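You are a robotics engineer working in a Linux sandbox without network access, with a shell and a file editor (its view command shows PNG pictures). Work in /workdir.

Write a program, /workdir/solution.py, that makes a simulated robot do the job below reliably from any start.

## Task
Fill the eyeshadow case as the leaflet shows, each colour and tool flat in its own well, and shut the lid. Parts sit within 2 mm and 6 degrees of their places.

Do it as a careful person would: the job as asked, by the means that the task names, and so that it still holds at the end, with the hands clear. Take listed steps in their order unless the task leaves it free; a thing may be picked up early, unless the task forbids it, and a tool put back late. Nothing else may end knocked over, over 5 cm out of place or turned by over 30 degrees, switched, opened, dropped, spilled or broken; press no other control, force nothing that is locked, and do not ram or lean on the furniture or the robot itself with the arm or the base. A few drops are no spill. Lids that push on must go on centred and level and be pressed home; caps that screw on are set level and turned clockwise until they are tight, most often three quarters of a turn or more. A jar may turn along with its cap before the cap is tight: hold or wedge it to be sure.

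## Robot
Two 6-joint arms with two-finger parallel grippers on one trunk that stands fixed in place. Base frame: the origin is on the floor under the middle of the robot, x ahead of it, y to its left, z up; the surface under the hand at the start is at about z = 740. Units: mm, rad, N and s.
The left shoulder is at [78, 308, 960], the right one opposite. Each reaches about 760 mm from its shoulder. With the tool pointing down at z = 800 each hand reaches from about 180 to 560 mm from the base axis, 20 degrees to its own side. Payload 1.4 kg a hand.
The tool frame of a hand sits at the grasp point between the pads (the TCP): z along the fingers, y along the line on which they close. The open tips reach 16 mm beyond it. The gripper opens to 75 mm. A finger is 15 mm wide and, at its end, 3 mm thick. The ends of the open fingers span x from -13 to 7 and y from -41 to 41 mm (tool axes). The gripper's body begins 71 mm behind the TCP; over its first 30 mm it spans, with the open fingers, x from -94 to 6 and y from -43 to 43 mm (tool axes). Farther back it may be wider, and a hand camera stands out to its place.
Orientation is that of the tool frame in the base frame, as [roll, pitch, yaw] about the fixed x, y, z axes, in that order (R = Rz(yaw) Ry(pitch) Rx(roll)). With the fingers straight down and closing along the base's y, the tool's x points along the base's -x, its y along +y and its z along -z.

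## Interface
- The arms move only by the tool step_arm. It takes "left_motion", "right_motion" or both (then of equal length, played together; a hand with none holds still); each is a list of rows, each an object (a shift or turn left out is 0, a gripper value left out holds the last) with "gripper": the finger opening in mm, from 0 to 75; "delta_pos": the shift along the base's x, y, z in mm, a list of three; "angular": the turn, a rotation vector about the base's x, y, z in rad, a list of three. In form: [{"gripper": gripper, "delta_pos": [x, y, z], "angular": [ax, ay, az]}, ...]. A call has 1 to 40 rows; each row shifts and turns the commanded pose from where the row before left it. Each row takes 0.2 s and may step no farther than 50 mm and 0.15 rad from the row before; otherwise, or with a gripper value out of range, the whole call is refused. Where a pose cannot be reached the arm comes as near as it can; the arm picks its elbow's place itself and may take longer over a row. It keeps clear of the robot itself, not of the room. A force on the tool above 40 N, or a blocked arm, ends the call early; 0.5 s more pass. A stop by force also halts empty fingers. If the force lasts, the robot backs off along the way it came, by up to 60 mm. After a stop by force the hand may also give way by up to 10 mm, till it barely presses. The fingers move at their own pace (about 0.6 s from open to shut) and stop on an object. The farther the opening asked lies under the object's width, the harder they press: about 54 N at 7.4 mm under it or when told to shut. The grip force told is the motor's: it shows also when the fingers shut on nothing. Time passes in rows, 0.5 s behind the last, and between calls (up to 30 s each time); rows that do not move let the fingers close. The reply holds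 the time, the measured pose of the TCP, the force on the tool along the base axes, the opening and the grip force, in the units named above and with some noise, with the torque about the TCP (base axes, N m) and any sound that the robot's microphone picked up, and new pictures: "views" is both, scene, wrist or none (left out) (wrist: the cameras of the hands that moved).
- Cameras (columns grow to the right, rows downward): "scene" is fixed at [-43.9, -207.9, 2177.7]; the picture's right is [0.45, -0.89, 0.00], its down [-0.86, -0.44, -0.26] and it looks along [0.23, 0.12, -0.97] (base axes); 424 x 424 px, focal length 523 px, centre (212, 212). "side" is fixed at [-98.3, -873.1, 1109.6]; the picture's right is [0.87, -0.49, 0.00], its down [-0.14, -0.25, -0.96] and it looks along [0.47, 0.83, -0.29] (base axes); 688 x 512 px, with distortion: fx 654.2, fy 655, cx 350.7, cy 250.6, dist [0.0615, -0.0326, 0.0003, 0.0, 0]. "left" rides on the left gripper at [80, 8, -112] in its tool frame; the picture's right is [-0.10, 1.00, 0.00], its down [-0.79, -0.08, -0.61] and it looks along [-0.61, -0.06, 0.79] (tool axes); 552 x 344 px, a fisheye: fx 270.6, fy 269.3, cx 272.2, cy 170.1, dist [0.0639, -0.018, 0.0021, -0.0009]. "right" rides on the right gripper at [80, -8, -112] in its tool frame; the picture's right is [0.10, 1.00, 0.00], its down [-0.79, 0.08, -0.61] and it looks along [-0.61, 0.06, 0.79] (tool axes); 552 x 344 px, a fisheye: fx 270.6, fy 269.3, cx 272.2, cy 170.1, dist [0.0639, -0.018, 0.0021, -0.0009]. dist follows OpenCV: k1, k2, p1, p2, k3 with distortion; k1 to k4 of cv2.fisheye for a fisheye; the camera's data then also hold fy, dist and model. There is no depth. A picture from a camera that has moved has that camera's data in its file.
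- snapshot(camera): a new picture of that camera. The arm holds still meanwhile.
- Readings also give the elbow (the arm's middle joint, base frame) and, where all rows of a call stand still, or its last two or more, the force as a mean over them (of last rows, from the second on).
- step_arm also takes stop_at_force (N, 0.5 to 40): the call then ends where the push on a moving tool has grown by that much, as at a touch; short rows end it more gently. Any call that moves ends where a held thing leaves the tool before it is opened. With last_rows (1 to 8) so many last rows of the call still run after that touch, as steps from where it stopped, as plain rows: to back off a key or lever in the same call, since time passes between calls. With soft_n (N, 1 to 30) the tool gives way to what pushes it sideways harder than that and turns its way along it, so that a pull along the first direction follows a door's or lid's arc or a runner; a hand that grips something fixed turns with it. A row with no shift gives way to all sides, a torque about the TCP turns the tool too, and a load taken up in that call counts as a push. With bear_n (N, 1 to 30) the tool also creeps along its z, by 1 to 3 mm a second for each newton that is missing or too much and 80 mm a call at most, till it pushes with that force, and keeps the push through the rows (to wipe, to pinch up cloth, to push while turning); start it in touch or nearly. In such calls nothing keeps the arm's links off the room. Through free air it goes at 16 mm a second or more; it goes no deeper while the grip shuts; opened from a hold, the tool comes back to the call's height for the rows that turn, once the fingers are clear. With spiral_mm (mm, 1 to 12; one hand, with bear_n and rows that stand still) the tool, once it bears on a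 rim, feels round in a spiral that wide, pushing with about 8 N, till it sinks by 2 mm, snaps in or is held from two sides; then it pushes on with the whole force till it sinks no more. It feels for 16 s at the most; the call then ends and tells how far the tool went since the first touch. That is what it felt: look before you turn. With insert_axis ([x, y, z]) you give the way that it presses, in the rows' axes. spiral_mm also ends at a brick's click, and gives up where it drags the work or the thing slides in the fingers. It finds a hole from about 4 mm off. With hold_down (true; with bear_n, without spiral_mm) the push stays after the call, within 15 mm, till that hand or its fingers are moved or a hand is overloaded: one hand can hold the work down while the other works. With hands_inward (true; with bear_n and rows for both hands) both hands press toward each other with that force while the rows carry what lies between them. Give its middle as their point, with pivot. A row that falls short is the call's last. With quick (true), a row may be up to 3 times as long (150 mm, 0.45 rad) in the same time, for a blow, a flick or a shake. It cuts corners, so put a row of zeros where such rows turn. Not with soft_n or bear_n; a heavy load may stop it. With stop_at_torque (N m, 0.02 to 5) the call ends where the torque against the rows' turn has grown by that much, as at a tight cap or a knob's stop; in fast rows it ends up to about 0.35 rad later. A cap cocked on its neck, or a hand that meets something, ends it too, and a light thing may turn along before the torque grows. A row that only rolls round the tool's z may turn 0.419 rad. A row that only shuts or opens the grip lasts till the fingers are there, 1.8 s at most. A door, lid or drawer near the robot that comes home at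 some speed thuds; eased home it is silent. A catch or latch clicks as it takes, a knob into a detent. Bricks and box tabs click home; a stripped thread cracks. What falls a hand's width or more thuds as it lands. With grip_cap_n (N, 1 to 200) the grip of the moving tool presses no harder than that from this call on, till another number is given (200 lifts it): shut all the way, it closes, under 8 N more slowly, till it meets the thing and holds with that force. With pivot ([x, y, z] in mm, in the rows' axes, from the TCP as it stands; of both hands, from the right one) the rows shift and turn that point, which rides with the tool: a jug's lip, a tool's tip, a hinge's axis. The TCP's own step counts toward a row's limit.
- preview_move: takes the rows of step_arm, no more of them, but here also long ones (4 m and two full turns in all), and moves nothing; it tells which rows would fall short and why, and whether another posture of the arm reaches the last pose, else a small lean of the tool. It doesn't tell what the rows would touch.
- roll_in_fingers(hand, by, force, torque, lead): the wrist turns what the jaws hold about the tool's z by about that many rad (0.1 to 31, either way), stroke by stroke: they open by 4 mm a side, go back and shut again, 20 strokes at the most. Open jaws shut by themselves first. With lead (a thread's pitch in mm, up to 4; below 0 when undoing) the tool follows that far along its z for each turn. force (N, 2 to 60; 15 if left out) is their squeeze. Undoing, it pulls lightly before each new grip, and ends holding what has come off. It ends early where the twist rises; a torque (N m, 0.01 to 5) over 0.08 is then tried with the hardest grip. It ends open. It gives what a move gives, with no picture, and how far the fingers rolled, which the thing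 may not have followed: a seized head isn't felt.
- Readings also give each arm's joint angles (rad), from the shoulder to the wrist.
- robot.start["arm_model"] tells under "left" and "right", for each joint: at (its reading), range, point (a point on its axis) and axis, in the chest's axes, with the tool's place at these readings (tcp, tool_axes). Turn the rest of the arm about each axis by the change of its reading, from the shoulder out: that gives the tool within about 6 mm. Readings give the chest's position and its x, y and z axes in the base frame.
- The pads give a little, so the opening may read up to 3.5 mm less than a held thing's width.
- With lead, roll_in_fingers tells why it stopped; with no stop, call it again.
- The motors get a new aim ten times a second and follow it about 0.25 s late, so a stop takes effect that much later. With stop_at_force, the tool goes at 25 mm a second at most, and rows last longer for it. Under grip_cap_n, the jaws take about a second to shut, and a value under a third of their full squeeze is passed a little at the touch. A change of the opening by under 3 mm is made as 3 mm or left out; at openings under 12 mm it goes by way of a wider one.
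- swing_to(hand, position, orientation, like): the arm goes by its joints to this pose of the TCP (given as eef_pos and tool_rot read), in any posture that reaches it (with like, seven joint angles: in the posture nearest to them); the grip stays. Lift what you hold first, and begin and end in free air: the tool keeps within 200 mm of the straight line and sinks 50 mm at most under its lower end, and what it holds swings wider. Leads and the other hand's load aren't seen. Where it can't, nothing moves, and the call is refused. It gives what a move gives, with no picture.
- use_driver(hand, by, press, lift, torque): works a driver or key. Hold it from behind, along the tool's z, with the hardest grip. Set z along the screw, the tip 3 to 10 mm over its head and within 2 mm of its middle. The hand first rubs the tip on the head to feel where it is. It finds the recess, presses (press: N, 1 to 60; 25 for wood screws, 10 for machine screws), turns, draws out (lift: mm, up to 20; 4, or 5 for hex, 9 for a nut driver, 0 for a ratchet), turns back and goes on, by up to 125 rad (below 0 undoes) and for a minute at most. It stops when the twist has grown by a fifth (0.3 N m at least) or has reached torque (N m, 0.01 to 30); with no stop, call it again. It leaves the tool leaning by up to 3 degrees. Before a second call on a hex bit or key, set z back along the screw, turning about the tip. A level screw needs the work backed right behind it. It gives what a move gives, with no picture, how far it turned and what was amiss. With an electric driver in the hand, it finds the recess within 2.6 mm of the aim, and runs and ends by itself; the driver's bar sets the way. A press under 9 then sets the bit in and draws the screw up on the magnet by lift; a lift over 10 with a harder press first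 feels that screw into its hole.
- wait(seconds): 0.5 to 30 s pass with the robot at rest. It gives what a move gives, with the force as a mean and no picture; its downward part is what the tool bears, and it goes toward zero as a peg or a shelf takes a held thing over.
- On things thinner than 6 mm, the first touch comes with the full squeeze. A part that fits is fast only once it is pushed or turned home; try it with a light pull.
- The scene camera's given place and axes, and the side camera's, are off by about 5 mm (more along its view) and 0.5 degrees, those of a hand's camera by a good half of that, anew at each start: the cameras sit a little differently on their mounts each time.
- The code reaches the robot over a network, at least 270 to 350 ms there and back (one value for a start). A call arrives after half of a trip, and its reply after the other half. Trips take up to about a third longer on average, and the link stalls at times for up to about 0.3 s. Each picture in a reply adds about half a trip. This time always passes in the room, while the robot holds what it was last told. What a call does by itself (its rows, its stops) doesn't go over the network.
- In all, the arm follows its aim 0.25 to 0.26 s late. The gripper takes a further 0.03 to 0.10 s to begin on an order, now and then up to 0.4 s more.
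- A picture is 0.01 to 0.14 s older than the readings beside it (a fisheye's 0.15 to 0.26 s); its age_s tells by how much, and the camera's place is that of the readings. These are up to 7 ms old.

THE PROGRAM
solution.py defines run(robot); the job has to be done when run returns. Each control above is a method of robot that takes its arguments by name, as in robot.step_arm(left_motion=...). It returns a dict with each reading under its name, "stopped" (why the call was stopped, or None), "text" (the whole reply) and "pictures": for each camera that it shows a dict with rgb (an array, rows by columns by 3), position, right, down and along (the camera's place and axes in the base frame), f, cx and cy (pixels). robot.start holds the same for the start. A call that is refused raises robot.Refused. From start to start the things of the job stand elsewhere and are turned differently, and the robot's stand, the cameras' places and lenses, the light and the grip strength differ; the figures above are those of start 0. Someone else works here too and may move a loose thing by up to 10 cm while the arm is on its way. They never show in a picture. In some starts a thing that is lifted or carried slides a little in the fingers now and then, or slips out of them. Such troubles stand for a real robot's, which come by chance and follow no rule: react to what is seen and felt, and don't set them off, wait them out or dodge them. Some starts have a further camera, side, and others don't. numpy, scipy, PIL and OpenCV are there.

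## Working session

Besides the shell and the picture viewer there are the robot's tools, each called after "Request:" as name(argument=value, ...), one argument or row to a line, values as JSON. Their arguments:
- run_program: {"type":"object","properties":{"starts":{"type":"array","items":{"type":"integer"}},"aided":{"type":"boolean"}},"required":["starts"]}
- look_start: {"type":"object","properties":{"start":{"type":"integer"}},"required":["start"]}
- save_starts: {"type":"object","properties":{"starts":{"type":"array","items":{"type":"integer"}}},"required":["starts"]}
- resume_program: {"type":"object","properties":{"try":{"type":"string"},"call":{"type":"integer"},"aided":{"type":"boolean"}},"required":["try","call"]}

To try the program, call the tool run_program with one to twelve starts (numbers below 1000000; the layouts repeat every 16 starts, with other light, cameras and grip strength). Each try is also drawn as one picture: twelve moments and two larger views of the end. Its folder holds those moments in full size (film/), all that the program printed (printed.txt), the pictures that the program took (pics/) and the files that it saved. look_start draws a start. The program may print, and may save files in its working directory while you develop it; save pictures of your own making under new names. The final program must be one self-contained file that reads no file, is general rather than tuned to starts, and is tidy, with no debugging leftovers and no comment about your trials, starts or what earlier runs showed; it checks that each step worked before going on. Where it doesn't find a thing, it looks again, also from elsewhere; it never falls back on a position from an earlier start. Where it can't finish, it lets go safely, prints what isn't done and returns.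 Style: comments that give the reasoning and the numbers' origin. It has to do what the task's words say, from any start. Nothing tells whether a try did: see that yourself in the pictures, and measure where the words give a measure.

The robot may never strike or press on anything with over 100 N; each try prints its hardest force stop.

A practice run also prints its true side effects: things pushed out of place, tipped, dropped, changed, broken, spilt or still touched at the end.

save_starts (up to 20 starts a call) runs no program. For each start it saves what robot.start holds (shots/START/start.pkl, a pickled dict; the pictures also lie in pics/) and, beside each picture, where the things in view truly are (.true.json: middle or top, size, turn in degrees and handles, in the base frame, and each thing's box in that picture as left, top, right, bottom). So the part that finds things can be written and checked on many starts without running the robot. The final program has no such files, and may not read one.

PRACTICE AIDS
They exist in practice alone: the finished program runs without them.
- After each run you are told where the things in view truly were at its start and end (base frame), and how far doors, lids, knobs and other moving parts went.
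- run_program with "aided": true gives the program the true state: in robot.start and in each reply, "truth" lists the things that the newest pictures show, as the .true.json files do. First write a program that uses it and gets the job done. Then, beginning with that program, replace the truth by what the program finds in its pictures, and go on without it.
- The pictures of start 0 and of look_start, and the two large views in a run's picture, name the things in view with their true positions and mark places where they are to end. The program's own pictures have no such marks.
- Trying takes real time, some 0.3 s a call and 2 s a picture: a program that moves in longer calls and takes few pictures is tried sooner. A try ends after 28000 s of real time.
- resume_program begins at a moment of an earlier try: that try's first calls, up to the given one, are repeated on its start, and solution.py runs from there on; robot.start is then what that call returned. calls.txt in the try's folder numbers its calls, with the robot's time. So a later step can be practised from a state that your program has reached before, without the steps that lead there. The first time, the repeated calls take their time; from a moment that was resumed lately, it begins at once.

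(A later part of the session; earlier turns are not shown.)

```bash
cd /workdir && cat dev/p9_job.py
```

```text
# ---------------------------------------------------------------- the job

SQUEEZE = 6.0  # mm under a thing's width: some 35 N
OVERSHOOT = 1.3  # mm by which the readings run on when the fingertips press on the ground
# The leaflet's steps: tools and deep pans, then round pans. Of these, the two that look like bare metal go first.
ORDER = sorted(WELL, key=lambda name: (SHAPE[name].round, name not in NEUTRAL))


class Job(Finder):
    def __init__(self, robot):
        super().__init__(robot)
        self.held, self.missed = None, []

    def spots(self, fit):
        return resting_places(self.room, self.arms, case.seat(fit.name)[0] if fit.name in WELL else fit.p, fit)

    def worn(self, arm, p, R):
        """A cost for a pose that has been tried in vain."""
        return 2.0 * sum(a is arm and np.linalg.norm(at - p) < 12 and np.linalg.norm(axes - R) < 0.4 for a, at, axes in self.missed)

    def plan(self, fit, detour):
        """The best grip's cost, that grip, and whether it leads to the well or, costing `detour`, to the board."""
        spots = self.spots(fit)
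        best = (np.inf, None, False)
        for arm in self.arms:
            after = {}
            for grip in sorted(grips(self.room, arm, fit), key=lambda g: g.cost):
                cost = grip.cost + 0.7 * (arm is not self.busy) + self.worn(arm, grip.p, grip.R)
                if cost > best[0]:
                    continue
                # A thing goes straight to its well only if its pose in the fingers can be measured.
                known = grounded(fit) and fit.name in WELL and grip.in_sight(0.05)
                if grip.kind not in after:
                    ways = entries(self.room, grip, fit.name) if known else []
                    after[grip.kind] = (ways[0].cost if ways else np.inf, True)
                    if after[grip.kind][0] > detour and cost + detour < best[0]:
                        aside = lay_downs(self.room, grip, spots, landings(fit))
                        after[grip.kind] = min(after[grip.kind], (aside[0][0] + detour if aside else np.inf, False))
                if cost + after[grip.kind][0] < best[0]:
                    best = (cost + after[grip.kind][0], grip, after[grip.kind][1])
        LOG('plan', fit.name, best[0], best[1] and (best[1].arm.name, best[1].kind, best[1].cost), best[2]) #DEV
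        return best

    def shove(self, fit):
        """Push a thing that lies too far off toward the robot. False if there is no way to."""
        ways = [(cost + self.worn(arm, p, R), arm, p, end, R) for arm in self.arms for cost, p, end, R in shoves(self.room, arm, fit)]
        cost, arm, p, end, R = min(ways, key=lambda way: way[0], default=(np.inf,) * 5)
        if cost == np.inf:
            return False
        LOG('shove', cost, fit.p, p, end, R[:, 2], R[:, 1], arm.joints(p, R)[1]) #DEV
        self.missed.append((arm, p, R))
        arm.errors = arm.learnt.copy()
        if self.travel(arm, p + 24 * UP, R, 0):
            miss = self.settle(arm, p, R, beyond=5.0)
            if miss is not None:
                low = UP * (np.clip(miss[2], -3, 2) - 1)
                self.track(arm, [(at + low, R) for at in np.linspace(p, end, 6)], 6)
            LOG('shoved', miss, arm.pose()[0] - end) #DEV
            self.glide(arm, arm.pose()[0] - 8 * unit(end - p) + 28 * UP, R)
        return True

    def sight(self, view, grip, fit):
        """Correct a thing's pose by a picture from the gripping hand, which shares its errors. False if it is gone."""
        (at, axes), shape = grip.found, grip.shape
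        if not shape.tool and unit(view.p - at) @ axes[:, 2] < STEEP + 0.03 or not view.shows(view.pixel(at), 12):
            LOG('blind') #DEV
            return True
        # The outline's size tells the height less well than the ground does.
        spread = np.array([5, 5, 0.1, 1, 1, 5]) if fit.flat else np.array([4, 4, 0.7, 3, 3, 3])
        now = follow(view, shape, at, axes, (10, 6, 3.5, 2.5), spread, support=0.58)
        if now is None or not may_be(now, fit.name) and now.doubt < 3:
            LOG('gone', now and now.name) #DEV
            return False
        turned = turn_of(now.R @ axes.T)
        LOG('sight', at, now.p - at, np.degrees(turned), now.support, now.grow) #DEV
        grip.found = now.p, turn(turned * UP * (not shape.round) if fit.flat else turned) @ axes
        return True

    def reach_round(self, grip, fit, view, touch, deep):
        """Lower the open fingers round a thing, seen in this view, till it is well between their pads.

        Away from the case the arm knows its height only within 5 mm, so it may first `touch` the ground.
        A thing that is not yet meant for its well is held best if the fingers stay that `deep`.
        """
        arm, bias = grip.arm, np.zeros(3)

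        def goal(low):
            p, R = grip.tool(*grip.found)
            return p - low * tip_height(p, R, arm.width) * UP, R

        for attempt in range(5):
            low = touch or deep
            p, R = goal(low)
            miss = self.settle(arm, p + bias, R, beyond=7.0 if touch else 3.0 * deep)
            if miss is None:
                return False
            bias -= 0.5 * (miss + bias) * [1, 1, not low]
            if touch:
                # If it stops that much too early, a finger stands on something.
                touch = miss[2] > 5
                LOG('touch', miss) #DEV
                if not touch:
                    # A wrong height has also shifted what the camera saw aslant.
                    arm.errors[2] += miss[2] + OVERSHOOT
                    arm.place(view)
                    self.sight(view, grip, fit)
                if (not self.sight(self.look(arm), grip, fit) or attempt) and touch:
                    return False
            p, R = goal(deep)
            miss = (arm.pose()[0] - p) @ turn(UP * np.arctan2(-R[0, 1], R[1, 1])) + UP * OVERSHOOT * deep
            LOG('round it', miss) #DEV
            if not touch and (np.abs(miss) < [2.5 - 0.5 * deep, 4, 1.2 if grounded(fit) and not deep else 2]).all() and low == deep:
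                return True
        return (np.abs(miss) < [3.5, 4.5, 2]).all()

    def take(self, grip, fit, direct):
        """Close the fingers on a thing and lift it. False if it has moved away, or is not held."""
        arm, shape, (at, axes) = grip.arm, grip.shape, grip.found
        arm.errors = arm.learnt.copy()
        self.missed.append((arm, grip.p, grip.R))
        back = unit(UP - grip.R[:, 2]) * max(24, shape.hull(at, axes)[:, 2].max() - (grip.p + TIP * grip.R[:, 2])[2] + 14)
        # On a slanting hand the camera hangs low, and has to be raised to see a pan's face.
        eye = grip.p + back + grip.R @ arm.mount()[0]
        lift = next((h * UP for h in range(0, 81, 20) if shape.tool or unit(eye + h * UP - at) @ axes[:, 2] > STEEP + 0.12), 0 * UP)
        if not self.travel(arm, grip.p + back + lift, grip.R, grip.width + shape.slack):
            return False
        view = self.look(arm)
        on_case = case.distance(fit.p) < 0 and self.trim(arm, view)
        if not self.sight(view, grip, fit):
            self.note(view, fit.p, 130)
            return False
        if lift.any():
            self.glide(arm, grip.tool(*grip.found)[0] + back, grip.R)
        touch = grounded(fit) and not on_case
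        if not self.reach_round(grip, fit, view, touch, touch and not direct):
            self.glide(arm, grip.p + back, grip.R)
            return False
        self.grip(arm, grip.width - SQUEEZE)
        LOG('closed', arm.width, arm.squeeze) #DEV
        self.held = grip
        if self.holding():
            grip.hold(*grip.found, *arm.pose())
            self.feel(self.look(arm), np.array([3, 3, 0.2, 5, 5, 2]))
            self.glide(arm, arm.pose()[0] + back, grip.R)
        if not self.holding():
            LOG('NOT HELD', arm.width) #DEV
            self.let_go(shape.slack, back)
            return False
        self.forget(fit.p)
        self.carried.add(fit.name)
        return True

    def holding(self):
        """The pads give, so that the opening reads up to 3.5 mm under the width; empty, they shut by SQUEEZE."""
        return bool(self.held) and -4.2 < self.held.arm.width - self.held.width < 2.5 and self.held.arm.squeeze > 4

    def let_go(self, slack, away):
        arm = self.held.arm
        p, R = arm.pose()
        self.grip(arm, self.held.width + slack)
        self.held = None
        self.glide(arm, p + away, R)

    def feel(self, view, spread):
        """Measure how the thing sits in the fingers. The pads centre it and square it to themselves."""
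        grip, shape = self.held, self.held.shape
        normal = unit(grip.axes[:, 2] * [1, 0, 1])
        long = unit(np.cross(np.cross(normal, grip.axes[:, 0]), normal))
        if not shape.round:
            long = np.array([0, np.sign(long[1]), 0]) if abs(long[1]) > 0.7 else unit(long * [1, 0, 1])
        p, R = grip.arm.pose()
        at, axes = p + R @ (grip.at * [1, 0, 1]), R @ np.c_[long, np.cross(normal, long), normal]
        grip.hold(at, axes, p, R)
        fit = grip.in_sight() and follow(view, shape, at, axes, (10, 6, 3.5, 2.5), spread, support=0.58)
        if fit:
            grip.hold(fit.p, fit.R, p, R)
            LOG('held', grip.at, grip.axes[:, 2], 'moved', fit.p - at, np.degrees(turn_of(fit.R @ axes.T)), 'grow', fit.grow, fit.support) #DEV
        else: #DEV
            LOG('not felt', fit) #DEV

    def slide_in(self, entry, name):
        """Dip the held thing into its well and draw it to the wall. False if it does not get there."""
        grip, arm, bias, beyond = self.held, self.held.arm, np.zeros(3), 2.0

        def off():
            """From where it should end: the least and the most way onward to the walls, aside and up."""
            # A picture tells depth least well; what seems to be under the well's floor is nearer to the camera.
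            (at, axes), eye = grip.thing(), arm.camera(arm.q)[0]
            sunk = max(0, WELL_Z - grip.shape.hull(at, axes)[:, 2].min())
            d = (at + sunk * (eye - at) / (eye - at)[2] - entry.pose()[0]) @ case.R
            LOG('   off', entry.walls @ d, d @ np.cross(UP, entry.ahead), d[2], 'sunk', sunk, np.degrees(turn_of(grip.thing()[1] @ entry.pose()[1].T)), 'tips', tip_height(*arm.pose(), grip.width)) #DEV
            return (entry.walls @ d).min(), (entry.walls @ d).max(), abs(d @ np.cross(UP, entry.ahead)), d[2]

        drawn = 0
        for _ in range(5):
            p, R = grip.tool(*entry.pose(SHORT))
            miss = self.settle(arm, p + bias, R, beyond)
            if miss is None or not self.holding():
                return False
            bias -= 0.5 * (miss + bias) * [1, 1, 0]
            least, most, aside, up = off()
            if least < -8.5 or most > 0.5 or aside > 2.5 or up > 2.2:
                beyond = min(beyond + 0.7 * max(up, 0), 7)
                continue
            # Under load the links give, so that the readings run ahead: a picture has to tell how far it has come.
            for pull in (2.5, 3.5, 4.5):
                (at, axes), before = grip.thing(), least
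                self.drag(arm, at - HEIGHT * axes[:, 2], (entry.pose(-1.5)[0] - at) * [1, 1, 0], 1.2, pull)
                off() #DEV
                view = self.look(arm)
                if not self.holding():
                    return False
                if self.trim(arm, view, name):
                    self.feel(view, np.array([1, 1, 0.5, 4, 4, 2]))
                least, most, aside, up = off()
                # It is at the wall, or so near and so firmly stopped that the rest is the picture's error.
                if least > -0.3 or least > -2 and least < before + 0.4 and pull > 3:
                    break
            drawn += 1
            if least > -1 - 1.5 * drawn and most < 2 + drawn and aside < 2 + 0.5 * drawn:
                return True
        return False

    def insert(self, name):
        """Carry the held thing to its well and leave it there. False if it is lost or does not go in."""
        grip, arm = self.held, self.held.arm
        for _ in range(3):
            ways = entries(self.room, grip, name)
            if not ways:
                return False
            p, R = grip.tool(*ways[0].pose(SHORT))
            if not self.travel(arm, p + 17 * UP, R) and self.holding():
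                continue
            view = self.holding() and self.look(arm)
            if not self.holding():
                return False
            if not self.trim(arm, view, name):
                self.find_case(arm)
                continue
            # What slides in the fingers slides mostly down.
            self.feel(view, np.array([0.7, 0.7, 2, 5, 5, 2]))
            ways[0].suit(grip)
            LOG('entry', name, ways[0].cost, ways[0].headroom, ways[0].ahead, np.degrees(np.arccos(ways[0].axes[2, 2]))) #DEV
            if self.slide_in(ways[0], name):
                self.let_go(10, 26 * UP)
                return True
            if not self.holding():
                return False
        return False

    def put_down(self, fit, name):
        """Set the held thing on a free spot of the board, face up if the hand can turn that far."""
        grip, arm = self.held, self.held.arm
        self.glide(arm, arm.pose()[0] + UP * max(0, 32 - arm.pose()[0][2]), arm.pose()[1])
        fit.flat = False
        ways = lay_downs(self.room, grip, self.spots(fit), landings(fit), most=80)
        if not ways:
            raise Stuck(f"there is no room to set the {fit.name} down")
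        _, at, axes = ways[0]
        p, R = grip.tool(at, axes)
        LOG('put down', at, axes[:, 2], ways[0][0]) #DEV
        self.travel(arm, p + 24 * UP, R)
        if self.holding():
            self.settle(arm, p, R, beyond=4.0)
            self.expect(fit, name, *grip.thing())
        self.let_go(12, 34 * unit(UP - arm.pose()[1][:, 2]))

    def release(self):
        """Set down what is held right where the hand is."""
        if self.held:
            p, R = self.held.arm.pose()
            X = np.concatenate([p + finger_points(self.held.width) @ R.T, self.held.shape.hull(*self.held.thing())])
            self.settle(self.held.arm, p - UP * (X[:, 2] - ground(X)).min(), R, beyond=2.0)
            self.let_go(12, 34 * UP)

    def fill(self, name):
        last, detour = np.array([60, 240 if SHAPE[name].round else -260, BOARD_Z]), 6.0
        for _ in range(10):
            fit = self.find(name, last)
            last = fit.p
            # What looks like metal while it leans may well be the white or the grey: laid flat, it will show.
            if name in NEUTRAL and 0.26 < fit.tilt < 1.3:
                fit.name = name
            LOG('found', fit.name, fit.p, fit.R[:, 2], fit.floor, fit.flat, fit.doubt) #DEV
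            if np.linalg.norm(fit.p - case.seat(name)[0]) < 3 and self.sits(self.busy, fit.sights[-1].view, name):
                return
            cost, grip, direct = self.plan(fit, detour)
            if (grip is None or grip.cost > 3) and fit.flat and self.shove(fit):
                continue
            if grip is None:
                raise Stuck(f"no hand can take the {name}")
            if not self.take(grip, fit, direct):
                continue
            if direct and self.insert(name):
                if self.sits(grip.arm, self.look(grip.arm), name):
                    return
                LOG('NOT SEATED', name) #DEV
                last = case.seat(name)[0]
                continue
            if self.holding():
                detour += 6 * grounded(fit)
                self.put_down(fit, name)
            else:
                LOG('LOST', grip.arm.pose()[0], grip.arm.width) #DEV
                self.let_go(grip.shape.slack, 20 * UP)
            last = grip.arm.pose()[0] * [1, 1, 0]
            self.note(self.look(grip.arm), last, 60)
        raise Stuck(f"the {name} does not go into its well")

    def check(self):
        """Look once more at each well that counts as filled: later work may have disturbed it."""
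        view = None
        for name in sorted(self.room.filled, key=lambda name: WELL[name][1]):
            seat = case.seat(name)[0]
            if view is None or np.linalg.norm(view.p - seat) > 215 or not seated(self.trim(self.busy, view, name), name):
                view = self.look_at(self.nearer_arm(seat), seat, 160, opening=75)
            self.room.filled.remove(name)
            if not self.sits(self.busy, view, name):
                LOG('CHECK FAILED', name) #DEV

    def raise_lid(self, arm):
        """Take the lid between open fingers at its side and swing it over to 55 degrees, where it begins to sink."""
        out = case.R[:, 1] * arm.side
        way = [straddle(arm, angle, 120, 0.4) for angle in np.linspace(LID_OPEN, rad(55), 11)]
        p, R = way[0]
        if self.travel(arm, p - 45 * R[:, 2] + 20 * out, R, STRADDLE) and self.glide(arm, p, R):
            self.send(arm, arm.paced([arm.nearest(*pose) for pose in way[1:]], 12), still=2, learn=0)
        LOG('swept', arm.pose()[0] - way[-1][0], self.reply[arm.name + '_contact_force']) #DEV
        p, R = arm.pose()
        self.glide(arm, p + 50 * out + 20 * UP, R, 10)

    def press_lid(self, arm):
        """Follow the lid down with shut fingers and press it home. They come down where no pan or tool is under it."""
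        def over(angle, beyond=0.0):
            tip = case.pose(HINGE + 135 * np.array([-np.cos(angle), 0, np.sin(angle)]) + [0, 42.3 * arm.side, -beyond], SEATED)[0]
            poses = [tool_axes(arm.bearing(tip), rad(pitch)) for pitch in range(0, 45, 5)]
            return min(((tip - TIP * R[:, 2], R) for R in poses), key=lambda pose: arm.effort(*pose))

        arm.opening, (p, R) = 0.0, over(rad(100))
        high = [(np.r_[at[:2], 215], R) for at in (arm.pose()[0], p)]
        self.send(arm, arm.paced([arm.nearest(*pose) for pose in high + [(p, R)]], 35), still=1)
        self.send(arm, arm.paced([arm.nearest(*over(angle)) for angle in np.linspace(rad(100), rad(8), 12)[1:]], 10), still=1, learn=0)
        # The arm gives 2.5 mm for each newton, so this presses with some 12 N.
        p, R = over(0.0)
        self.send(arm, arm.paced([arm.nearest(p - 25 * UP, R)], 5), still=2, learn=0)
        height = (arm.pose()[0] + TIP * arm.pose()[1][:, 2])[2]
        LOG('pressed', height, self.clicked, self.reply[arm.name + '_contact_force']) #DEV
        self.glide(arm, p + 45 * UP, R)
        return height

    def shut(self):
        """True once the lid has clicked home, or bears the fingertips at its shut height of 10 mm."""
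        self.clicked = False
        for arm in self.arms * 2:
            arm.errors = arm.learnt.copy()
            if not self.trim(arm, self.look_at(arm, case.pose([0, 60 * arm.side, 0], SEATED)[0], 200, opening=60)):
                self.find_case(arm)
            self.raise_lid(arm)
            if 7.5 < self.press_lid(arm) < 13 or self.clicked:
                self.room.lid_open = False
                return True
        return False

    def do(self):
        self.set_up()
        for _ in range(3):
            for name in ORDER:
                try:
                    if name not in self.room.filled:
                        self.fill(name)
                        LOG('DONE', name) #DEV
                except Stuck as why:
                    print(why)
                    LOG('FAILED', name, why) #DEV
                    self.release()
            self.check()
            if len(self.room.filled) == len(WELL):
                break
        else:
            raise Stuck("the lid stays open, since these are not in their wells: " + ", ".join(n for n in WELL if n not in self.room.filled))
        if not self.shut():
            raise Stuck("the lid is not shut")


def run(robot):
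    job = Job(robot)
    try:
        job.do()
        print("The case is filled and shut.")
    except (Stuck, robot.Refused) as why:
        print("Not done:", why)
        job.release()
    if job.busy:
        job.park(job.busy)
```

```bash
cd /workdir && cat dev/p7_plan.py dev/p5_room.py
```

```text
# ---------------------------------------------------------------- choosing grips and places

STEEP = 0.45  # a pan's face is measured only if the cosine of the view on it is over this


def axes_from(y, z):
    return np.c_[np.cross(y, z), y, z]


class Grip:
    """A tool pose (p, R) that takes a thing at the pose `found`, and the thing's width and pose in the fingers."""

    def __init__(self, arm, shape, found, p, R, width, cost, kind):
        self.arm, self.shape, self.found, self.p, self.R = arm, shape, found, p, R
        self.width, self.cost, self.kind = width, cost, kind
        self.hold(*found, p, R)

    def hold(self, at, axes, p, R):
        self.at, self.axes = (at - p) @ R, R.T @ axes

    def tool(self, at, axes):
        """The tool's pose when the thing has this one."""
        R = axes @ self.axes.T
        return at - R @ self.at, R

    def in_sight(self, margin=0.0):
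        """Whether the hand's camera can measure the thing in the fingers."""
        return self.shape.tool or unit(self.arm.mount()[0] - self.at) @ self.axes[:, 2] > STEEP + margin

    def thing(self):
        """The thing's pose now."""
        p, R = self.arm.pose()
        return p + R @ self.at, R @ self.axes


def grounded(fit):
    """Whether a thing lies about level on firm ground, so that the fingertips can feel for its height."""
    return fit.tilt < 0.26 and fit.floor <= 0


def bite(fit, at, normal, R, width):
    """Where the tool, turned so, gets the most of a thing's side between its pads: the place, and a cost."""
    middle = at - normal * HEIGHT / 2
    down = unit(-UP + R[2, 1] * R[:, 1])
    points = np.concatenate([finger_points(width), finger_points(width + fit.shape.slack)]) @ R.T
    starts = middle - R @ [1, 0, TIP] + np.arange(-7, 7.1)[:, None] * np.cross(down, R[:, 1])
    X = starts[:, None] + points
    if grounded(fit):
        gap, limit = 0.5, ((X - at) @ normal + HEIGHT - fit.shape.bare).min(1) / -(down @ normal)
    else:
        gap, limit = 2, 2 if fit.flat else 4
    deepest = np.minimum((X[..., 2] - ground(X, 2) - gap).min(1) / -down[2], limit)
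    places = starts + deepest[:, None] * down
    x, _, z = np.moveaxis((middle + np.arange(-4, 4.1)[:, None] * normal - places[:, None]) @ R, -1, 0)
    # How far points up the thing's side lie within the pad, whose rear edge slants by 48 degrees.
    depth = np.minimum.reduce([TIP - z, 6.2 - x, 0.74 * (x + 4.3) + 0.67 * (TIP - z)])
    held = np.clip(0.4 + depth / 3, 0, 1).sum(1) - 0.01 * np.abs(x[:, 4] - 1)
    if fit.shape.tool and fit.floor != WELL_Z:
        held -= 2 * np.maximum(2.3 - depth[:, 4], 0)
    best = held.argmax()
    # The arm may be off by 5 mm and more, enough to put a finger on an edge of the board or the case.
    X = places[best] + points
    edgy = sum(((X[:, 2] - ground(X, grow) < -1) & (ground(X, grow) > ground(X, 2))).any() for grow in (4, 6, 8, 10)) * grounded(fit)
    return places[best], np.inf if held[best] < 1.8 else 0.4 * max(0, 7 - 1.5 * grounded(fit) - held[best]) ** 2 + edgy


def grips(room, arm, fit):
    """All ways for an arm to take a thing by two opposite sides."""
    shape = fit.shape
    if shape.tool:
        # A round handle can be taken with any lean about its axis.
        frames = [fit.R @ turn([lean, 0, 0]) for lean in rad([0, 9, -9, 17, -17, 24, -24, 30, -30, 36, -36])]
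        sides = [(axes, way * axes[:, 1], HEIGHT, way) for axes in frames for way in (-1, 1)]
        pitches = [0, 12, 24, 35, -12, -24]
    else:
        spin = arm.bearing(fit.p) - np.arctan2(fit.R[1, 0], fit.R[0, 0]) if shape.round and fit.flat else 0.0
        count = 24 if shape.round else 4
        sides = [(fit.R, fit.R @ heading(spin + 2 * np.pi * k / count), 2 * shape.half[k % 2], 0 if shape.round else k)
                 for k in range(count)]
        pitches = [0, 7, 14, 21, 27, 33, 38, 43, 47, 50, -10, -20, -30, -38] if fit.tilt < 0.26 else np.arange(-140, 141, 10)
    for axes, y, width, kind in sides:
        at = fit.p + (axes[:, 2] - fit.R[:, 2]) * HEIGHT / 2
        for pitch in pitches:
            R = axes_from(y, turn(-y * rad(pitch)) @ -axes[:, 2])
            if R[2, 2] > -0.5 or abs(y[2]) > 0.6 or arm.effort(at - R[:, 2] * TIP - 8 * heading(arm.bearing(at)), R) == np.inf:
                continue
            p, cost = bite(fit, at, axes[:, 2], R, width)
            cost += arm.effort(p, R)
            if cost < np.inf:
                cost += room.crowding(p, R, width + shape.slack, fit.p, low=True)
            if cost < np.inf:
                yield Grip(arm, shape, (at, axes), p, R, width, cost, (kind, pitch))


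def lowest(shape, at, axes, z):
    """The place `at`, raised or lowered till the thing's lowest point is at height z."""
    return at + UP * (z - shape.hull(at, axes)[:, 2].min())


class Entry:
    """A way into a well, which leaves a thing only 0.9 mm of play: less than the arm's scatter.

    So the thing comes down tilted by `slope` and some mm short, where its low edge cannot miss the well, and is
    then drawn `ahead` till that edge meets the wall. Let go there, it drops in. All is relative to the case.
    """

    def __init__(self, grip, name, level, slope, walls):
        self.axes, self.walls, self.ahead = turn(np.cross(UP, slope)) @ level, np.array(walls), unit(sum(walls))
        self.at = lowest(grip.shape, WELL[name] + HEIGHT * self.axes[:, 2], self.axes, 0.0)
        self.suit(grip)
        # The pads' rubber does not slide on the case, so the fingertips should stay clear of it.
        self.cost = 0.6 * max(0, 5.2 - self.headroom) ** 2 + 4 * np.linalg.norm(slope) if self.headroom > 2 else np.inf

    def suit(self, grip):
        """The edge dips till the fingertips meet the case, or the thing's underside the rim."""
        p, R = grip.tool(self.at, self.axes)
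        self.headroom = (p + finger_points(grip.width) @ R.T)[:, 2].min()
        self.dip = min(self.headroom, 3.5)

    def pose(self, short=0.0):
        return case.pose(self.at - short * self.ahead - self.dip * UP, self.axes)


SHORT = 4.2


def entries(room, grip, name):
    """Ways to bring a held thing into its well, best first."""
    shape, arm, seat, found = grip.shape, grip.arm, case.seat(name)[0], []
    closing = grip.axes[1]
    if shape.round:
        spins = arm.bearing(seat) - np.arctan2(case.R[1, 0], case.R[0, 0]) + rad([0, -20, 20, -45, 45, -70, 70, -90, 90])
        ways = [(turn(UP * (spin + np.pi / 2 - np.arctan2(closing[1], closing[0]))), [rad(a) * heading(spin) * way for a in (13, 16, 19)],
                 [heading(spin) * way]) for spin in spins for way in (-1, 1)]
    elif shape.tool:
        ways = [(SEATED, [-rad(a) * SEATED[:, 0] for a in (7, 9, 11, 13, 15)], [-SEATED[:, 0]])]
    else:
        # A corner goes first. The drop from finger to finger is the smaller one, as it lowers a fingertip.
        drops = [np.where(np.abs(closing[:2]) > 0.7, 3.0, drop) / (2 * shape.half) for drop in (4.5, 6.0, 7.5)]
        ways = [(level, [level[:, :2] @ (drop * (a, b)) for drop in drops], [a * level[:, 0], b * level[:, 1]])
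                for level in (SEATED, SEATED.T) for a in (-1, 1) for b in (-1, 1)]
    for level, slopes, walls in ways:
        entry = min((Entry(grip, name, level, slope, walls) for slope in slopes), key=lambda e: e.cost)
        entry.cost += arm.effort(*grip.tool(*entry.pose())) if entry.cost < np.inf else 0
        found.append(entry)
    best = np.inf
    for entry in sorted(found, key=lambda e: e.cost):
        entry.cost += np.inf if entry.cost >= best else max(
            room.crowding(*grip.tool(*entry.pose(short)), grip.width + slack, seat, low=True) for short, slack in ((SHORT, 0), (0, 10)))
        best = min(best, entry.cost)
    return sorted((e for e in found if e.cost < np.inf), key=lambda e: e.cost)


def resting_places(room, arms, goal, fit):
    """Free spots on the board for a thing, and their cost by how well one arm reaches both them and the goal."""
    x, y = np.meshgrid(np.arange(-82, 171, 21.0), np.arange(-315, 316, 21.0))
    X = np.stack([x.ravel(), y.ravel(), np.full(x.size, BOARD_Z + HEIGHT)], 1)
    size = fit.shape.half[0] if fit.shape.round else np.linalg.norm(fit.shape.half)
    gap = np.minimum.reduce([room.gap(X, fit.p), case.distance(X), 10 - outside(X, *BOARD)]) - size
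    far = np.min([np.maximum(np.linalg.norm((X - a.base())[:, :2], axis=1), np.linalg.norm((goal - a.base())[:2])) for a in arms], 0)
    cost = (np.maximum(far - 470, 0) / 70) ** 2 + np.linalg.norm(X - fit.p, axis=1) / 300 + 3 * np.maximum(0, 1 - gap / 35) ** 2
    return X[gap > 12], cost[gap > 12]


def landings(fit):
    """The tilts of a thing's seen side at which it may be let go, each with a cost.

    Up to 45 degrees it falls flat. A pan that lies face down cannot be turned that far in one go, since the hand
    only swings through some 90 degrees over the board; it is first stood on its rim, where it has 18 degrees' grace.
    So is, at need, a pan that stands where the hand has no room to lean.
    """
    back = fit.name == "metal"
    flat = [(180 * back + tilt, (tilt / 20) ** 2) for tilt in ([0] if fit.flat and not back else [0, 15, -15, 30, -30, 45, -45])]
    extra = 5 if back and fit.tilt < 1.3 else 14
    upright = [(way * tilt, extra + ((tilt - 90) / 7) ** 2) for way in (-1, 1) for tilt in (80, 85, 90)]
    return flat + upright * int(back or fit.tilt > 0.9)


def lay_downs(room, grip, spots, tilts, most=4):
    """Ways to set a held thing down on the board with one of these tilts, best first: (cost, its place, its axes).

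    Of the free spots the best four are tried, or up to `most` if those won't do.
    """
    arm, shape, found = grip.arm, grip.shape, []
    places, costs = spots
    reach = np.linalg.norm((places - arm.base())[:, :2], axis=1)
    normal = grip.axes[:, 2]
    for tilt, extra in tilts:
        # The thing's normal lies in the plane of the pads; the tool's pitch sets its tilt.
        pitch = wrap(np.arctan2(-normal[0], -normal[2]) + rad(tilt))
        if not rad(-48) < pitch < rad(54):
            continue
        middle = 380 + 160 * np.sin(pitch)
        for tried, k in enumerate(np.argsort(costs + (np.maximum(np.abs(reach - middle) - 100, 0) / 50) ** 2)[:most]):
            if tried >= 4 and any(f[0] < np.inf for f in found):
                break
            for yaw in arm.bearing(places[k]) + rad([0, -45, 45, -90, 90]):
                axes = tool_axes(yaw, pitch) @ grip.axes
                at = lowest(shape, places[k], axes, BOARD_Z)
                p, R = grip.tool(at, axes)
                drop = max(0, BOARD_Z + 0.5 - (p + finger_points(grip.width) @ R.T)[:, 2].min())
                cost = costs[k] + 0.5 * arm.effort(p, R) + 0.3 * drop + extra
                if cost < min(f[0] for f in found + [(np.inf,)]):
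                    found.append((cost + room.crowding(p + drop * UP, R, grip.width + 12, at, low=True), at + drop * UP, axes))
    return sorted((f for f in found if f[0] < np.inf), key=lambda f: f[0])


def shoves(room, arm, fit):
    """Ways to push a flat thing that lies too far off for a grip: (cost, the tool's places at both ends, its axes).

    A push is worth as much as it eases the grip. The farthest things can only be pushed aslant, from their side.
    """
    size, lengths = np.linalg.norm(fit.shape.corners, axis=1).max(), np.arange(0, 81, 5.0)
    # The edges of the shut fingers over their last 30 mm.
    edges = np.array([[x, side * (2.8 + 0.155 * up), TIP - up] for up in range(30) for x in (6.2, -4.3 - 0.74 * up) for side in (-1, 1)])

    def free(way):
        X = fit.p + lengths[1:, None] * way
        # What it nearly touches already may stay that near; fingers need room beside it in the end.
        clear = (ground(X, size) <= fit.floor) & (ground(X) >= fit.floor) & (X[:, 0] > min(fit.p[0] - 1, BOARD[0, 0]))
        clear &= room.gap(X, fit.p) > min(size + 6, room.gap(fit.p[None], fit.p)[0] - 1)
        return lengths[:np.argmin(np.r_[clear, False]) + 1]

    def trouble(shift):
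        moved, others = copy.copy(fit), copy.copy(room)
        moved.p, others.loose = fit.p + shift, [f for f in room.loose if np.linalg.norm(f.p - fit.p) > 14]
        remote = max(0, np.linalg.norm((moved.p - arm.base())[:2]) - 630)
        return min([grip.cost for grip in grips(others, arm, moved)] + [14]) + remote / 10

    bearing, now = arm.bearing(fit.p), trouble(np.zeros(3))
    for way in map(heading, bearing + np.pi + rad([0, -22, 22, -45, 45, -60, 60, -72, 72, -84, 84])):
        aside, starts = np.cross(UP, way), []
        for pitch in rad([20, 30, 38, 44, 48, 51, 53, 55, 58]):
            # A flat face of the fingers, their front or a back, stands square to the push.
            z = tool_axes(bearing, pitch)[:, 2]
            face = unit(way - UP * (way @ z) / z[2])
            for R in (axes_from(y, z) for y in (face, -face, np.cross(z, face))):
                # Of that face only the strip below the thing's top can push, so its middle has to meet the thing.
                X = edges @ R.T
                X = X[X[:, 2] < X[:, 2].min() + HEIGHT]
                strip = (X @ aside)[X @ way > (X @ way).max() - 1.5]
                # If the reach is short, a face that overhangs may come down on the thing's far edge.
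                for gap in (7, 1, -4, -9) if face[2] < -0.5 else (7,):
                    p = fit.p - way * (size + gap + (X @ way).max()) - aside * (strip.min() + strip.max()) / 2
                    p[2] = fit.floor - X[:, 2].min()
                    cost = arm.effort(p, R) + 0.2 * max(0, 16 - np.ptp(strip)) + 0.25 * (7 - gap)
                    starts += [(cost, p, R, gap)] * int(cost < np.inf and tip_height(p, R, 0) > -0.5)
        gains = [(trouble(length * way) - now + 0.02 * length, length) for length in free(way)[:1:-2] if starts]
        for gain, length in sorted(gains)[:2]:
            for cost, p, R, gap in starts if gain < -1 else ():
                end = p + (length + gap) * way
                if tip_height(end, R, 0) > -0.5:
                    crowding = max(room.crowding(at, R, 0, fit.p, low=True) for at in np.linspace(p, end, 4))
                    yield gain + cost + crowding + 0.3 * arm.effort(end, R), p, end, R


def tip_height(p, R, width):
    """How far the fingers are from the ground under them."""
    X = p + finger_points(width) @ R.T
    return (X[:, 2] - ground(X)).min()


STRADDLE = 60.0  # the opening round the lid's side, which is 8 mm deep with its skirt


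def straddle(arm, angle, radius, ahead):
    """A tool pose with a finger on either face of the lid, coming in over the lid's side edge.

    The fingers point inward, `ahead`, and the more down the lower the lid is, so that the hand stays off the board.
    They roll only three quarters as far as the lid turns, which keeps the wrist within its range.
    """
    share = angle / LID_OPEN
    z = unit([ahead + 0.2 * share, -arm.side, 0.55 * share - 0.95])
    rolled = np.pi / 2 + 0.75 * (angle - np.pi / 2)
    across_lid = arm.side * np.array([np.sin(rolled), 0, np.cos(rolled)])
    R = axes_from(unit(np.cross(np.cross(z, across_lid), z)), z)
    # Both tips are 18 mm or more inside the edge, and the lid's plane runs midway between the fingers' ends.
    inset = 18 + abs(R[1, 1]) * STRADDLE / 2
    p = HINGE + radius * np.array([-np.cos(angle), 0, np.sin(angle)]) + [0, arm.side * (CASE[1] - inset / 2), 0]
    return case.pose(p + z * (inset / 2 / abs(z[1]) - TIP), R)


# ---------------------------------------------------------------- what the hands must keep off

TIP = 17.1  # where the fingers touch: 1 mm beyond their given length
HINGE, LID_LENGTH, LID_OPEN = np.array([83.0, 0, 4.0]), 160.0, rad(150)


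def finger_points(width):
    """Points on the fingers, in the tool frame: the tips, the slanting rear edge, the front edge and the back."""
    one = [[x, y, TIP] for x in (6.2, 1, -4.3) for y in (0, 2.8)]
    one += [[-9, 0, 10], [-14, 0, 4], [-14, 4.5, 4], [-29, 0, -13], [-29, 7.5, -13], [-54, 2, -40], [-54, 19, -40]]
    one += [[6.2, 0, 11], [6.2, 0, 6], [6.2, 4.5, 6], [6.2, 0, -1], [6.3, 0, -13], [6.3, 7.5, -13], [6.4, 14, -30], [6.5, 21, -45]]
    return np.concatenate([(np.array(one) + [0, width / 2, 0]) * [1, side, 1] for side in (-1, 1)])


def body_points(width):
    """Points on the gripper's body, its motor and the camera on its stalk."""
    half = max(43, width / 2 + 28)
    points = [[x, y, z] for x in (8, -43, -94) for y in (-half, 0, half) for z in (-65, -100)]
    points += [[-44 + x, y, z] for x, y in ((45, 0), (-45, 0), (0, 45), (0, -45)) for z in (-150, -210)]
    return np.array(points + [[80 + x, y, -112 + z] for x, z in ((-16, 10), (10, 18), (20, -8)) for y in (-22, 22)])


HAND = np.concatenate([finger_points(50), body_points(50)])


class Room:
    """The fixed things round the case, and the loose ones as last seen."""

    def __init__(self, leaflet, bases):
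        self.leaflet, self.bases = leaflet, np.array(bases)
        self.loose, self.filled = [], []
        self.lid_open = True

    def stand(self, X):
        """Distance of points from the arms' swivels, and from the plate 63 mm under these that juts 110 mm ahead."""
        ahead = (X - self.bases[0]) @ np.cross(unit(self.bases[0] - self.bases[1]), UP)
        swivels = [np.linalg.norm((X - base)[..., :2], axis=-1) - 72 for base in self.bases]
        return np.minimum.reduce([np.maximum(ahead - 110, X[..., 2] - self.bases[0, 2] + 63), *swivels])

    def fixed(self, X):
        """Distance of points from leaflet, tool rests, tray, lid and the robot itself."""
        x, y, z = np.moveaxis(X, -1, 0)
        u, v, w = np.moveaxis((X - self.leaflet[0] - UP * TABLE_Z) @ turn([0, 0, self.leaflet[1]]), -1, 0)
        parts = [np.maximum.reduce([w * np.cos(LEAN) - u * np.sin(LEAN), np.abs(v) - LEAFLET[0] / 2, w - LEAFLET[1]]),
                 np.maximum.reduce([outside(X, *RESTS), 14 - np.abs(y - RESTS[:, 1].mean()), z - 1]),
                 np.maximum.reduce([y + 368, 85 - x, z - 25]), self.stand(X)]
        if self.lid_open:
            X = case.local(X)
            above = (X - HINGE) @ [-np.sin(LID_OPEN), 0, -np.cos(LID_OPEN)]
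            parts.append(np.maximum(outside(X, np.array([HINGE[0], -CASE[1]]), np.array([232, CASE[1]])), above - 3))
        return np.minimum.reduce(parts)

    def gap(self, X, but=None):
        """Distance of points from everything but the ground and the thing at the place `but`."""
        gap = self.fixed(X)
        middle = X.reshape(-1, 3).mean(0)
        span = np.linalg.norm(X - middle, axis=-1).max()
        for shape, p, R in [(f.shape, f.p, f.R) for f in self.loose] + [(SHAPE[name], *case.seat(name)) for name in self.filled]:
            if np.linalg.norm(p - middle) < span + 45 and (but is None or np.linalg.norm(p - but) > 14):
                gap = np.minimum(gap, shape.distance(X, p, R))
        return gap

    def crowding(self, p, R, width, but=None, low=False):
        """A cost for how near a hand comes to things; infinite where it would touch. `low`: the tips work on the ground."""
        fingers, body = (p + points @ R.T for points in (finger_points(width), body_points(width)))
        X = np.concatenate([fingers, body])
        gap = np.minimum(self.gap(X, but), X[:, 2] - ground(X, 3) + np.r_[np.full(len(fingers), 99.0 * low), np.zeros(len(body))])
        tight = min(gap[:len(fingers)].min() + 2, gap[len(fingers):].min() - 2)
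        return np.inf if tight < 0 else 6 * max(0, 1 - tight / 9) ** 2
```

```bash
cd /workdir && cat dev/p8_find.py
```

```text
# ---------------------------------------------------------------- seeing where things are

class Finder(Mover):
    """The arms as carriers of their cameras, and a memory of what these have seen."""

    def __init__(self, robot):
        super().__init__(robot)
        self.seen = []  # for each loose thing its possible poses, best first
        self.carried = set()  # the names of those that have been picked up

    def set_up(self):
        for arm in self.arms:
            self.park(arm)
        for _ in range(3):
            p, yaw, leaflet, score = find_station(self.robot.snapshot(camera="scene")["pictures"]["scene"])
            if score > 0.45:
                break
        else:
            raise Stuck("the case is not in the scene camera's picture")
        LOG('station', p, yaw, leaflet, score) #DEV
        for arm in self.arms:
            arm.origin, arm.yaw = p, yaw
        case.p, case.R = np.zeros(3), np.eye(3)
        self.room = Room(leaflet, [arm.base() for arm in self.arms])
        for arm in self.arms:
            self.calibrate(arm)

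    def calibrate(self, arm):
        """Learn the arm's and the camera's errors: from the fingers over the light board, then from the case."""
        def from_above(x, y, z, yaw, opening, pitch=0):
            p = np.array([x, y * arm.side, z], float)
            poses = [(p, tool_axes(arm.bearing(p) + yaw * arm.side, rad(a))) for a in range(pitch, 50, 4)]
            self.travel(arm, *min(poses, key=lambda pose: arm.effort(*pose)), opening)
            return self.look(arm)

        fingers = [from_above(-30, 250, 110, 0.3, 75)]
        self.grip(arm, 30)
        fingers.append(self.look(arm))
        arm.find_fingers(fingers[0])
        # The first picture has to show an end of the case, or it could be anywhere along its sides.
        for first in ((-40, 150, 150, 0, 75), (-20, 190, 190, -0.6, 75), (-70, 90, 190, 0.6, 75)):
            arm.errors[:12], cases = 0, []
            for stop in (first, (-10, 60, 75, 0.8, 45), (0, 40, 70, -0.5, 45), (-10, 110, 65, 1.3, 45),
                         (10, 100, 100, -1.0, 45), (30, 10, 60, 0.2, 45, 24), (20, 130, 50, 0.4, 45)):
                cases.append(from_above(*stop))
                arm.find_case(cases[-1], 64 if len(cases) == 1 else 24)
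                arm.calibrate(cases, fingers, (14, 8, 5))
            support = arm.calibrate(cases, fingers, (3, 3))
            LOG('calibrated', arm.name, support, arm.errors) #DEV
            if support > 0.75:
                break
        else:
            raise Stuck(f"the {arm.name} camera does not agree with its arm")
        arm.learnt, arm.lens = arm.errors.copy(), cases[-1]
        for view in fingers[:1] + cases[::2]:
            arm.place(view)
            view.board = board_colour(view) if board_colour(view) is not None else view.board
            self.note(view)
        for x, y in ((235, 250), (-70, 280), (-90, 90)):
            self.note(self.look_at(arm, np.array([x, y * arm.side, BOARD_Z]), 270))

    def note(self, view, near=None, radius=0.0):
        """Enter the things in a picture, or those round a place; better sights replace earlier ones of the same spot."""
        # The leaflet's drawings and the robot's own parts can look like pans.
        found = [fits for fits in find_pans(view, near, radius) + find_tools(view)
                 if self.room.fixed(view.on_level(view.pixel(fits[0].p), TABLE_Z + 20)) > -8 and not self.at_home(fits[0])]
        for fits in found:
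            self.weigh(fits)
            # From behind, a pan on its rim mirrors other colours; that sight must not keep out the one of its face.
            same = [old for old in self.seen if np.linalg.norm(old[0].p - fits[0].p) < 14]
            worse = [old for old in same if fits[0].doubt < old[0].doubt + 1.5 * (near is not None)]
            if all(old in worse or old[0].name != fits[0].name for old in same):
                self.seen = [old for old in self.seen if old not in worse] + [fits]
        self.forget()
        LOG('note', [(f[0].name, *f[0].p.round().astype(int).tolist(), round(np.degrees(f[0].tilt)), str(round(f[0].doubt, 1))) for f in found if f[0].doubt < 5]) #DEV
        return found

    def at_home(self, fit):
        """Whether a sight is of a thing that is known to be in its well."""
        view = fit.sights[-1].view
        spot = view.on_level(view.pixel(fit.p), WELL_Z + HEIGHT)
        return any(SHAPE[name].distance(spot, *case.seat(name)) < 1 + 6 * SHAPE[name].tool for name in self.room.filled)

    def weigh(self, fits):
        """Add to each sight what else is known."""
        for fit in fits:
            # Once the true white or grey is in its well, what looks like it can only be a pan's bare back.
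            if fit.name in NEUTRAL and fit.name in self.room.filled:
                fit.name = "metal"
            # The case's dark slots make shapes of their own. Little lies on it but what has been carried there.
            unlikely = case.distance(fit.p) < 0 and (fit.name not in self.carried or fit.tilt > 0.9)
            fit.doubt += 3 * (self.room.fixed(fit.p) < -3 or unlikely)

    def expect(self, fit, name, p, R):
        """Enter a thing where it has just been let go, to be looked for there first, and from its powder's side."""
        guess = copy.copy(fit)
        if fit.name == "metal":
            p, R = p - HEIGHT * R[:, 2], R * [1, -1, -1]
        guess.name, guess.p, guess.R, guess.sights, guess.doubt, guess.flat = name, p, R, [], 3.9, False
        self.seen.append([guess])
        self.forget()

    def forget(self, place=None):
        """Drop what was seen at a place, and renew the list of what the hands must keep off."""
        if place is not None:
            self.seen = [fits for fits in self.seen if np.linalg.norm((fits[0].p - place)[:2]) > 14]
        best = {fit.name: fit for fit in sorted((fits[0] for fits in self.seen), key=lambda f: -f.doubt) if fit.name not in self.room.filled}
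        self.room.loose = [f[0] for f in self.seen if f[0].doubt < (5 if f[0] is best.get(f[0].name) else 3)]

    def nearer_arm(self, p):
        return min(self.arms, key=lambda arm: np.linalg.norm((p - arm.base())[:2]) - 60 * (arm is self.busy))

    def inspect(self, fits):
        """Look at a thing from near, and from a second side if one picture leaves its pose open. None if it is gone."""
        arm, earlier = self.nearer_arm(fits[0].p), [copy.copy(sight) for sight in fits[0].sights[-1:]]
        arm.errors = arm.learnt.copy()
        # The earlier sight may be from afar and from the other arm, yet it helps to tell which way a pan leans.
        for sight in earlier:
            sight.sway = 4.0
        sights, eyes, chances = earlier[:], [sight.view.p for sight in earlier], 1 + (fits[0].doubt < 4)
        for _ in range(4):
            place, rivals = fits[0].p, [f for f in fits if f.cost < fits[0].cost + 12]
            self.forget(place)
            self.room.loose.append(fits[0])
            view = self.look_at(arm, place, facing=[f.R[:, 2] for f in rivals[:2]], avoid=eyes, opening=max(arm.opening, 45))
            eyes.append(view.p)
            new = [f for f in self.note(view, place, 110) if np.linalg.norm(f[0].p - place) < 16]
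            chances = np.inf if new else chances - 1
            if not chances:
                return None
            if not new:
                continue
            new = min(new, key=lambda f: f[0].doubt + (f[0].name != fits[0].name))
            shape = new[0].shape
            if new[0].flat and fits[0].flat and new[0].name == fits[0].name != "metal" and new[0].floor == fits[0].floor:
                return new[0]
            if shape is not fits[0].shape:
                sights, fits = [], []
            sights.append(new[0].sights[-1])
            joint = [rest(shape, sights, f.p, f.R) for f in new + fits * (not shape.tool)]
            fits = distinct(f for f in joint if f and f.support > 0.7 and named(f).name != "well")
            self.weigh(fits)
            if not fits:
                fits, sights = new, sights[-1:]
            elif sum(s not in earlier for s in sights) > 1:
                break
        self.forget(fits[0].p)
        self.seen.append(fits[:1])
        self.forget()
        return fits[0]

    def search(self, last):
        """Pictures that between them show each spot in reach from above and, for a pan on its rim, from six sides.

        Each is the one that shows the most of what is yet unseen; spots near a thing's `last` place count most.
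        """
        def grid(xs, ys, z):
            return np.array([[x, y, z] for x in xs for y in ys], float)

        X = grid(range(-150, 341, 35), range(-490, 491, 35), BOARD_Z)
        X = X[(self.room.fixed(X + 12 * UP) > 0) & (np.min([np.linalg.norm(X - a.base(), axis=1) for a in self.arms], 0) < 760)]
        sides = np.array([UP, *map(heading, np.arange(6) * np.pi / 3)])
        unseen = (0.05 + np.exp(-np.square(X - last).sum(1) / 130 ** 2))[:, None] * [8, 1, 1, 1, 1, 1, 1]
        stops = []
        for arm in self.arms:
            arm.errors = arm.learnt.copy()
            for p in grid(range(-150, 271, 105), range(-525, 526, 105), 70):
                for R in (tool_axes(arm.bearing(p) + rad(a), rad(b)) for a in (0, -55, 55, -100, 100) for b in (-25, 0, 20, 40)):
                    if arm.effort(p, R) < 5 and self.room.crowding(p - 10 * UP, R, 45) == 0:
                        eye, axes = arm.camera(arm.joints(p, R)[0])
                        clear = arm.lens.shows(arm.lens.pixel(X, eye, axes), 25) & (np.linalg.norm(eye - X, axis=1) < 310)
                        stops.append((arm, p, R, clear[:, None] & (unit(eye - X) @ sides.T > 0.48)))
        for _ in range(40):
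            worth = [unseen[shown].sum() / (1 + np.linalg.norm(p - arm.pose()[0]) / 900 + 0.5 * (arm is not self.busy))
                     for arm, p, _, shown in stops]
            arm, p, R, shown = stops.pop(int(np.argmax(worth)))
            arm.errors = arm.learnt.copy()
            if self.travel(arm, p, R, 45):
                unseen[shown] *= 0.2
                yield self.look(arm)

    def find(self, name, last):
        """A thing's pose from near; or that of a pan of its shape which shows only its metal back.

        The longer the search, the more doubtful the sights that are followed up. Bare metal can look like white or
        grey, so white is taken late, and so is metal while one of the two is wanted.
        """
        def doubt(fit):
            extra = {name: 1.5 * (name == "white"), "metal": max(2, fit.doubt - 0.5) + 2 * (name in NEUTRAL and fit.flat)}
            return fit.doubt + extra.get(fit.name, np.inf) if fit.shape is SHAPE[name] else np.inf

        views, limit, inspected = self.search(last), 4.5, []
        for _ in range(70):
            fits = min(self.seen, key=lambda fits: doubt(fits[0]), default=None)
            if fits and doubt(fits[0]) < limit:
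                if fits[0] in inspected:
                    return fits[0]
                try:
                    fit = self.inspect(fits)
                except Stuck:
                    fit = None
                inspected.append(fit)
                if fit is None or fit.doubt > 5.5:
                    self.forget((fit or fits[0]).p)
                if fit is None and doubt(fits[0]) < 3.5:
                    views = self.search(fits[0].p)
                continue
            view = next(views, None)
            if view is None:
                break
            self.note(view)
            limit = min(limit + 0.2, 8)
        raise Stuck(f"the {name} is not to be seen")

    def trim(self, arm, view, but=None):
        return arm.trim(view, [name for name in WELL if name not in self.room.filled and name != but])

    def find_case(self, arm):
        """Look for the case from higher up, as far round its last place as it may have been moved."""
        for distance in (260, 330):
            view = self.look_at(arm, case.p, distance)
            edge = placed(case_outline(case.local(view.p))[::3], np.zeros(3), case.R)
            case.p, yaw, _ = match(view, [(cv2.GaussianBlur(view.grey, (0, 0), 2), edge)], around(case.p[0], 120, 5),
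                                   around(case.p[1], 120, 5), around(0, 0.6, 0.04), 6)
            case.R = turn(yaw * UP) @ case.R
            LOG('case found at', case.p, yaw) #DEV
            if self.trim(arm, view):
                return
        raise Stuck("the case is not to be seen")

    def sits(self, arm, view, name):
        """Whether a thing lies in its well, by this picture and, if that leaves it open, by more from other sides.

        In the well it has 1 mm of play. With an edge on the rim it would be 3.8 mm higher at that side.
        """
        shape, sights, eyes = SHAPE[name], [], []
        while True:
            fit = seated(self.trim(arm, view, name), name)
            if fit:
                sights += fit.sights
                amiss = misplaced(Fit(shape, sights, WELL[name], SEATED, AT_WELL, WELL_Z, 0.4, steady=True), name)
                LOG('sits?', name, len(sights), amiss, fit.p - WELL[name], np.degrees(fit.R[:2, 2]), fit.grow, fit.support) #DEV
                # One picture cannot tell a raised end of a tool from one that lies aside.
                if len(sights) > shape.tool and amiss < 1.5 + 0.2 * len(sights):
                    self.forget(case.seat(name)[0])
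                    self.room.filled.append(name)
                    return True
                if len(sights) > shape.tool and amiss > 5 - len(sights):
                    return False
            else: #DEV
                LOG('sits?', name, 'no outline') #DEV
            eyes.append(view.p)
            if len(eyes) == 2 + bool(sights):
                return False
            view = self.look_at(arm, case.seat(name)[0], 150, facing=[unit([-0.6, 0, 1])] * shape.tool, avoid=eyes, opening=max(arm.opening, 45))


AT_WELL = np.array([3, 3, 3, 12, 12, 4])


def seated(view, name):
    """A thing at its well, in a view that is relative to the case; None if it does not show there."""
    fit = view and follow(view, SHAPE[name], WELL[name], SEATED, (7, 4, 2.5), AT_WELL, floor=WELL_Z, dark=True)
    return fit if fit and fit.sights[0].shown > 0.6 and may_be(fit, name) else None


def misplaced(fit, name):
    """By how many mm a thing at its well is higher at one side, or off the middle.

    A pan that is not home shows it by its tilt, a tool, whose thin tip can overhang the rim, by its place; so the
    other measure is given some grace.
    """
    rise, off = np.ptp(fit.shape.corners @ fit.R[2]), np.linalg.norm((fit.p - WELL[name])[:2])
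    return max(rise - 0.9, off) if fit.shape.tool else max(rise, off - 0.7)
```

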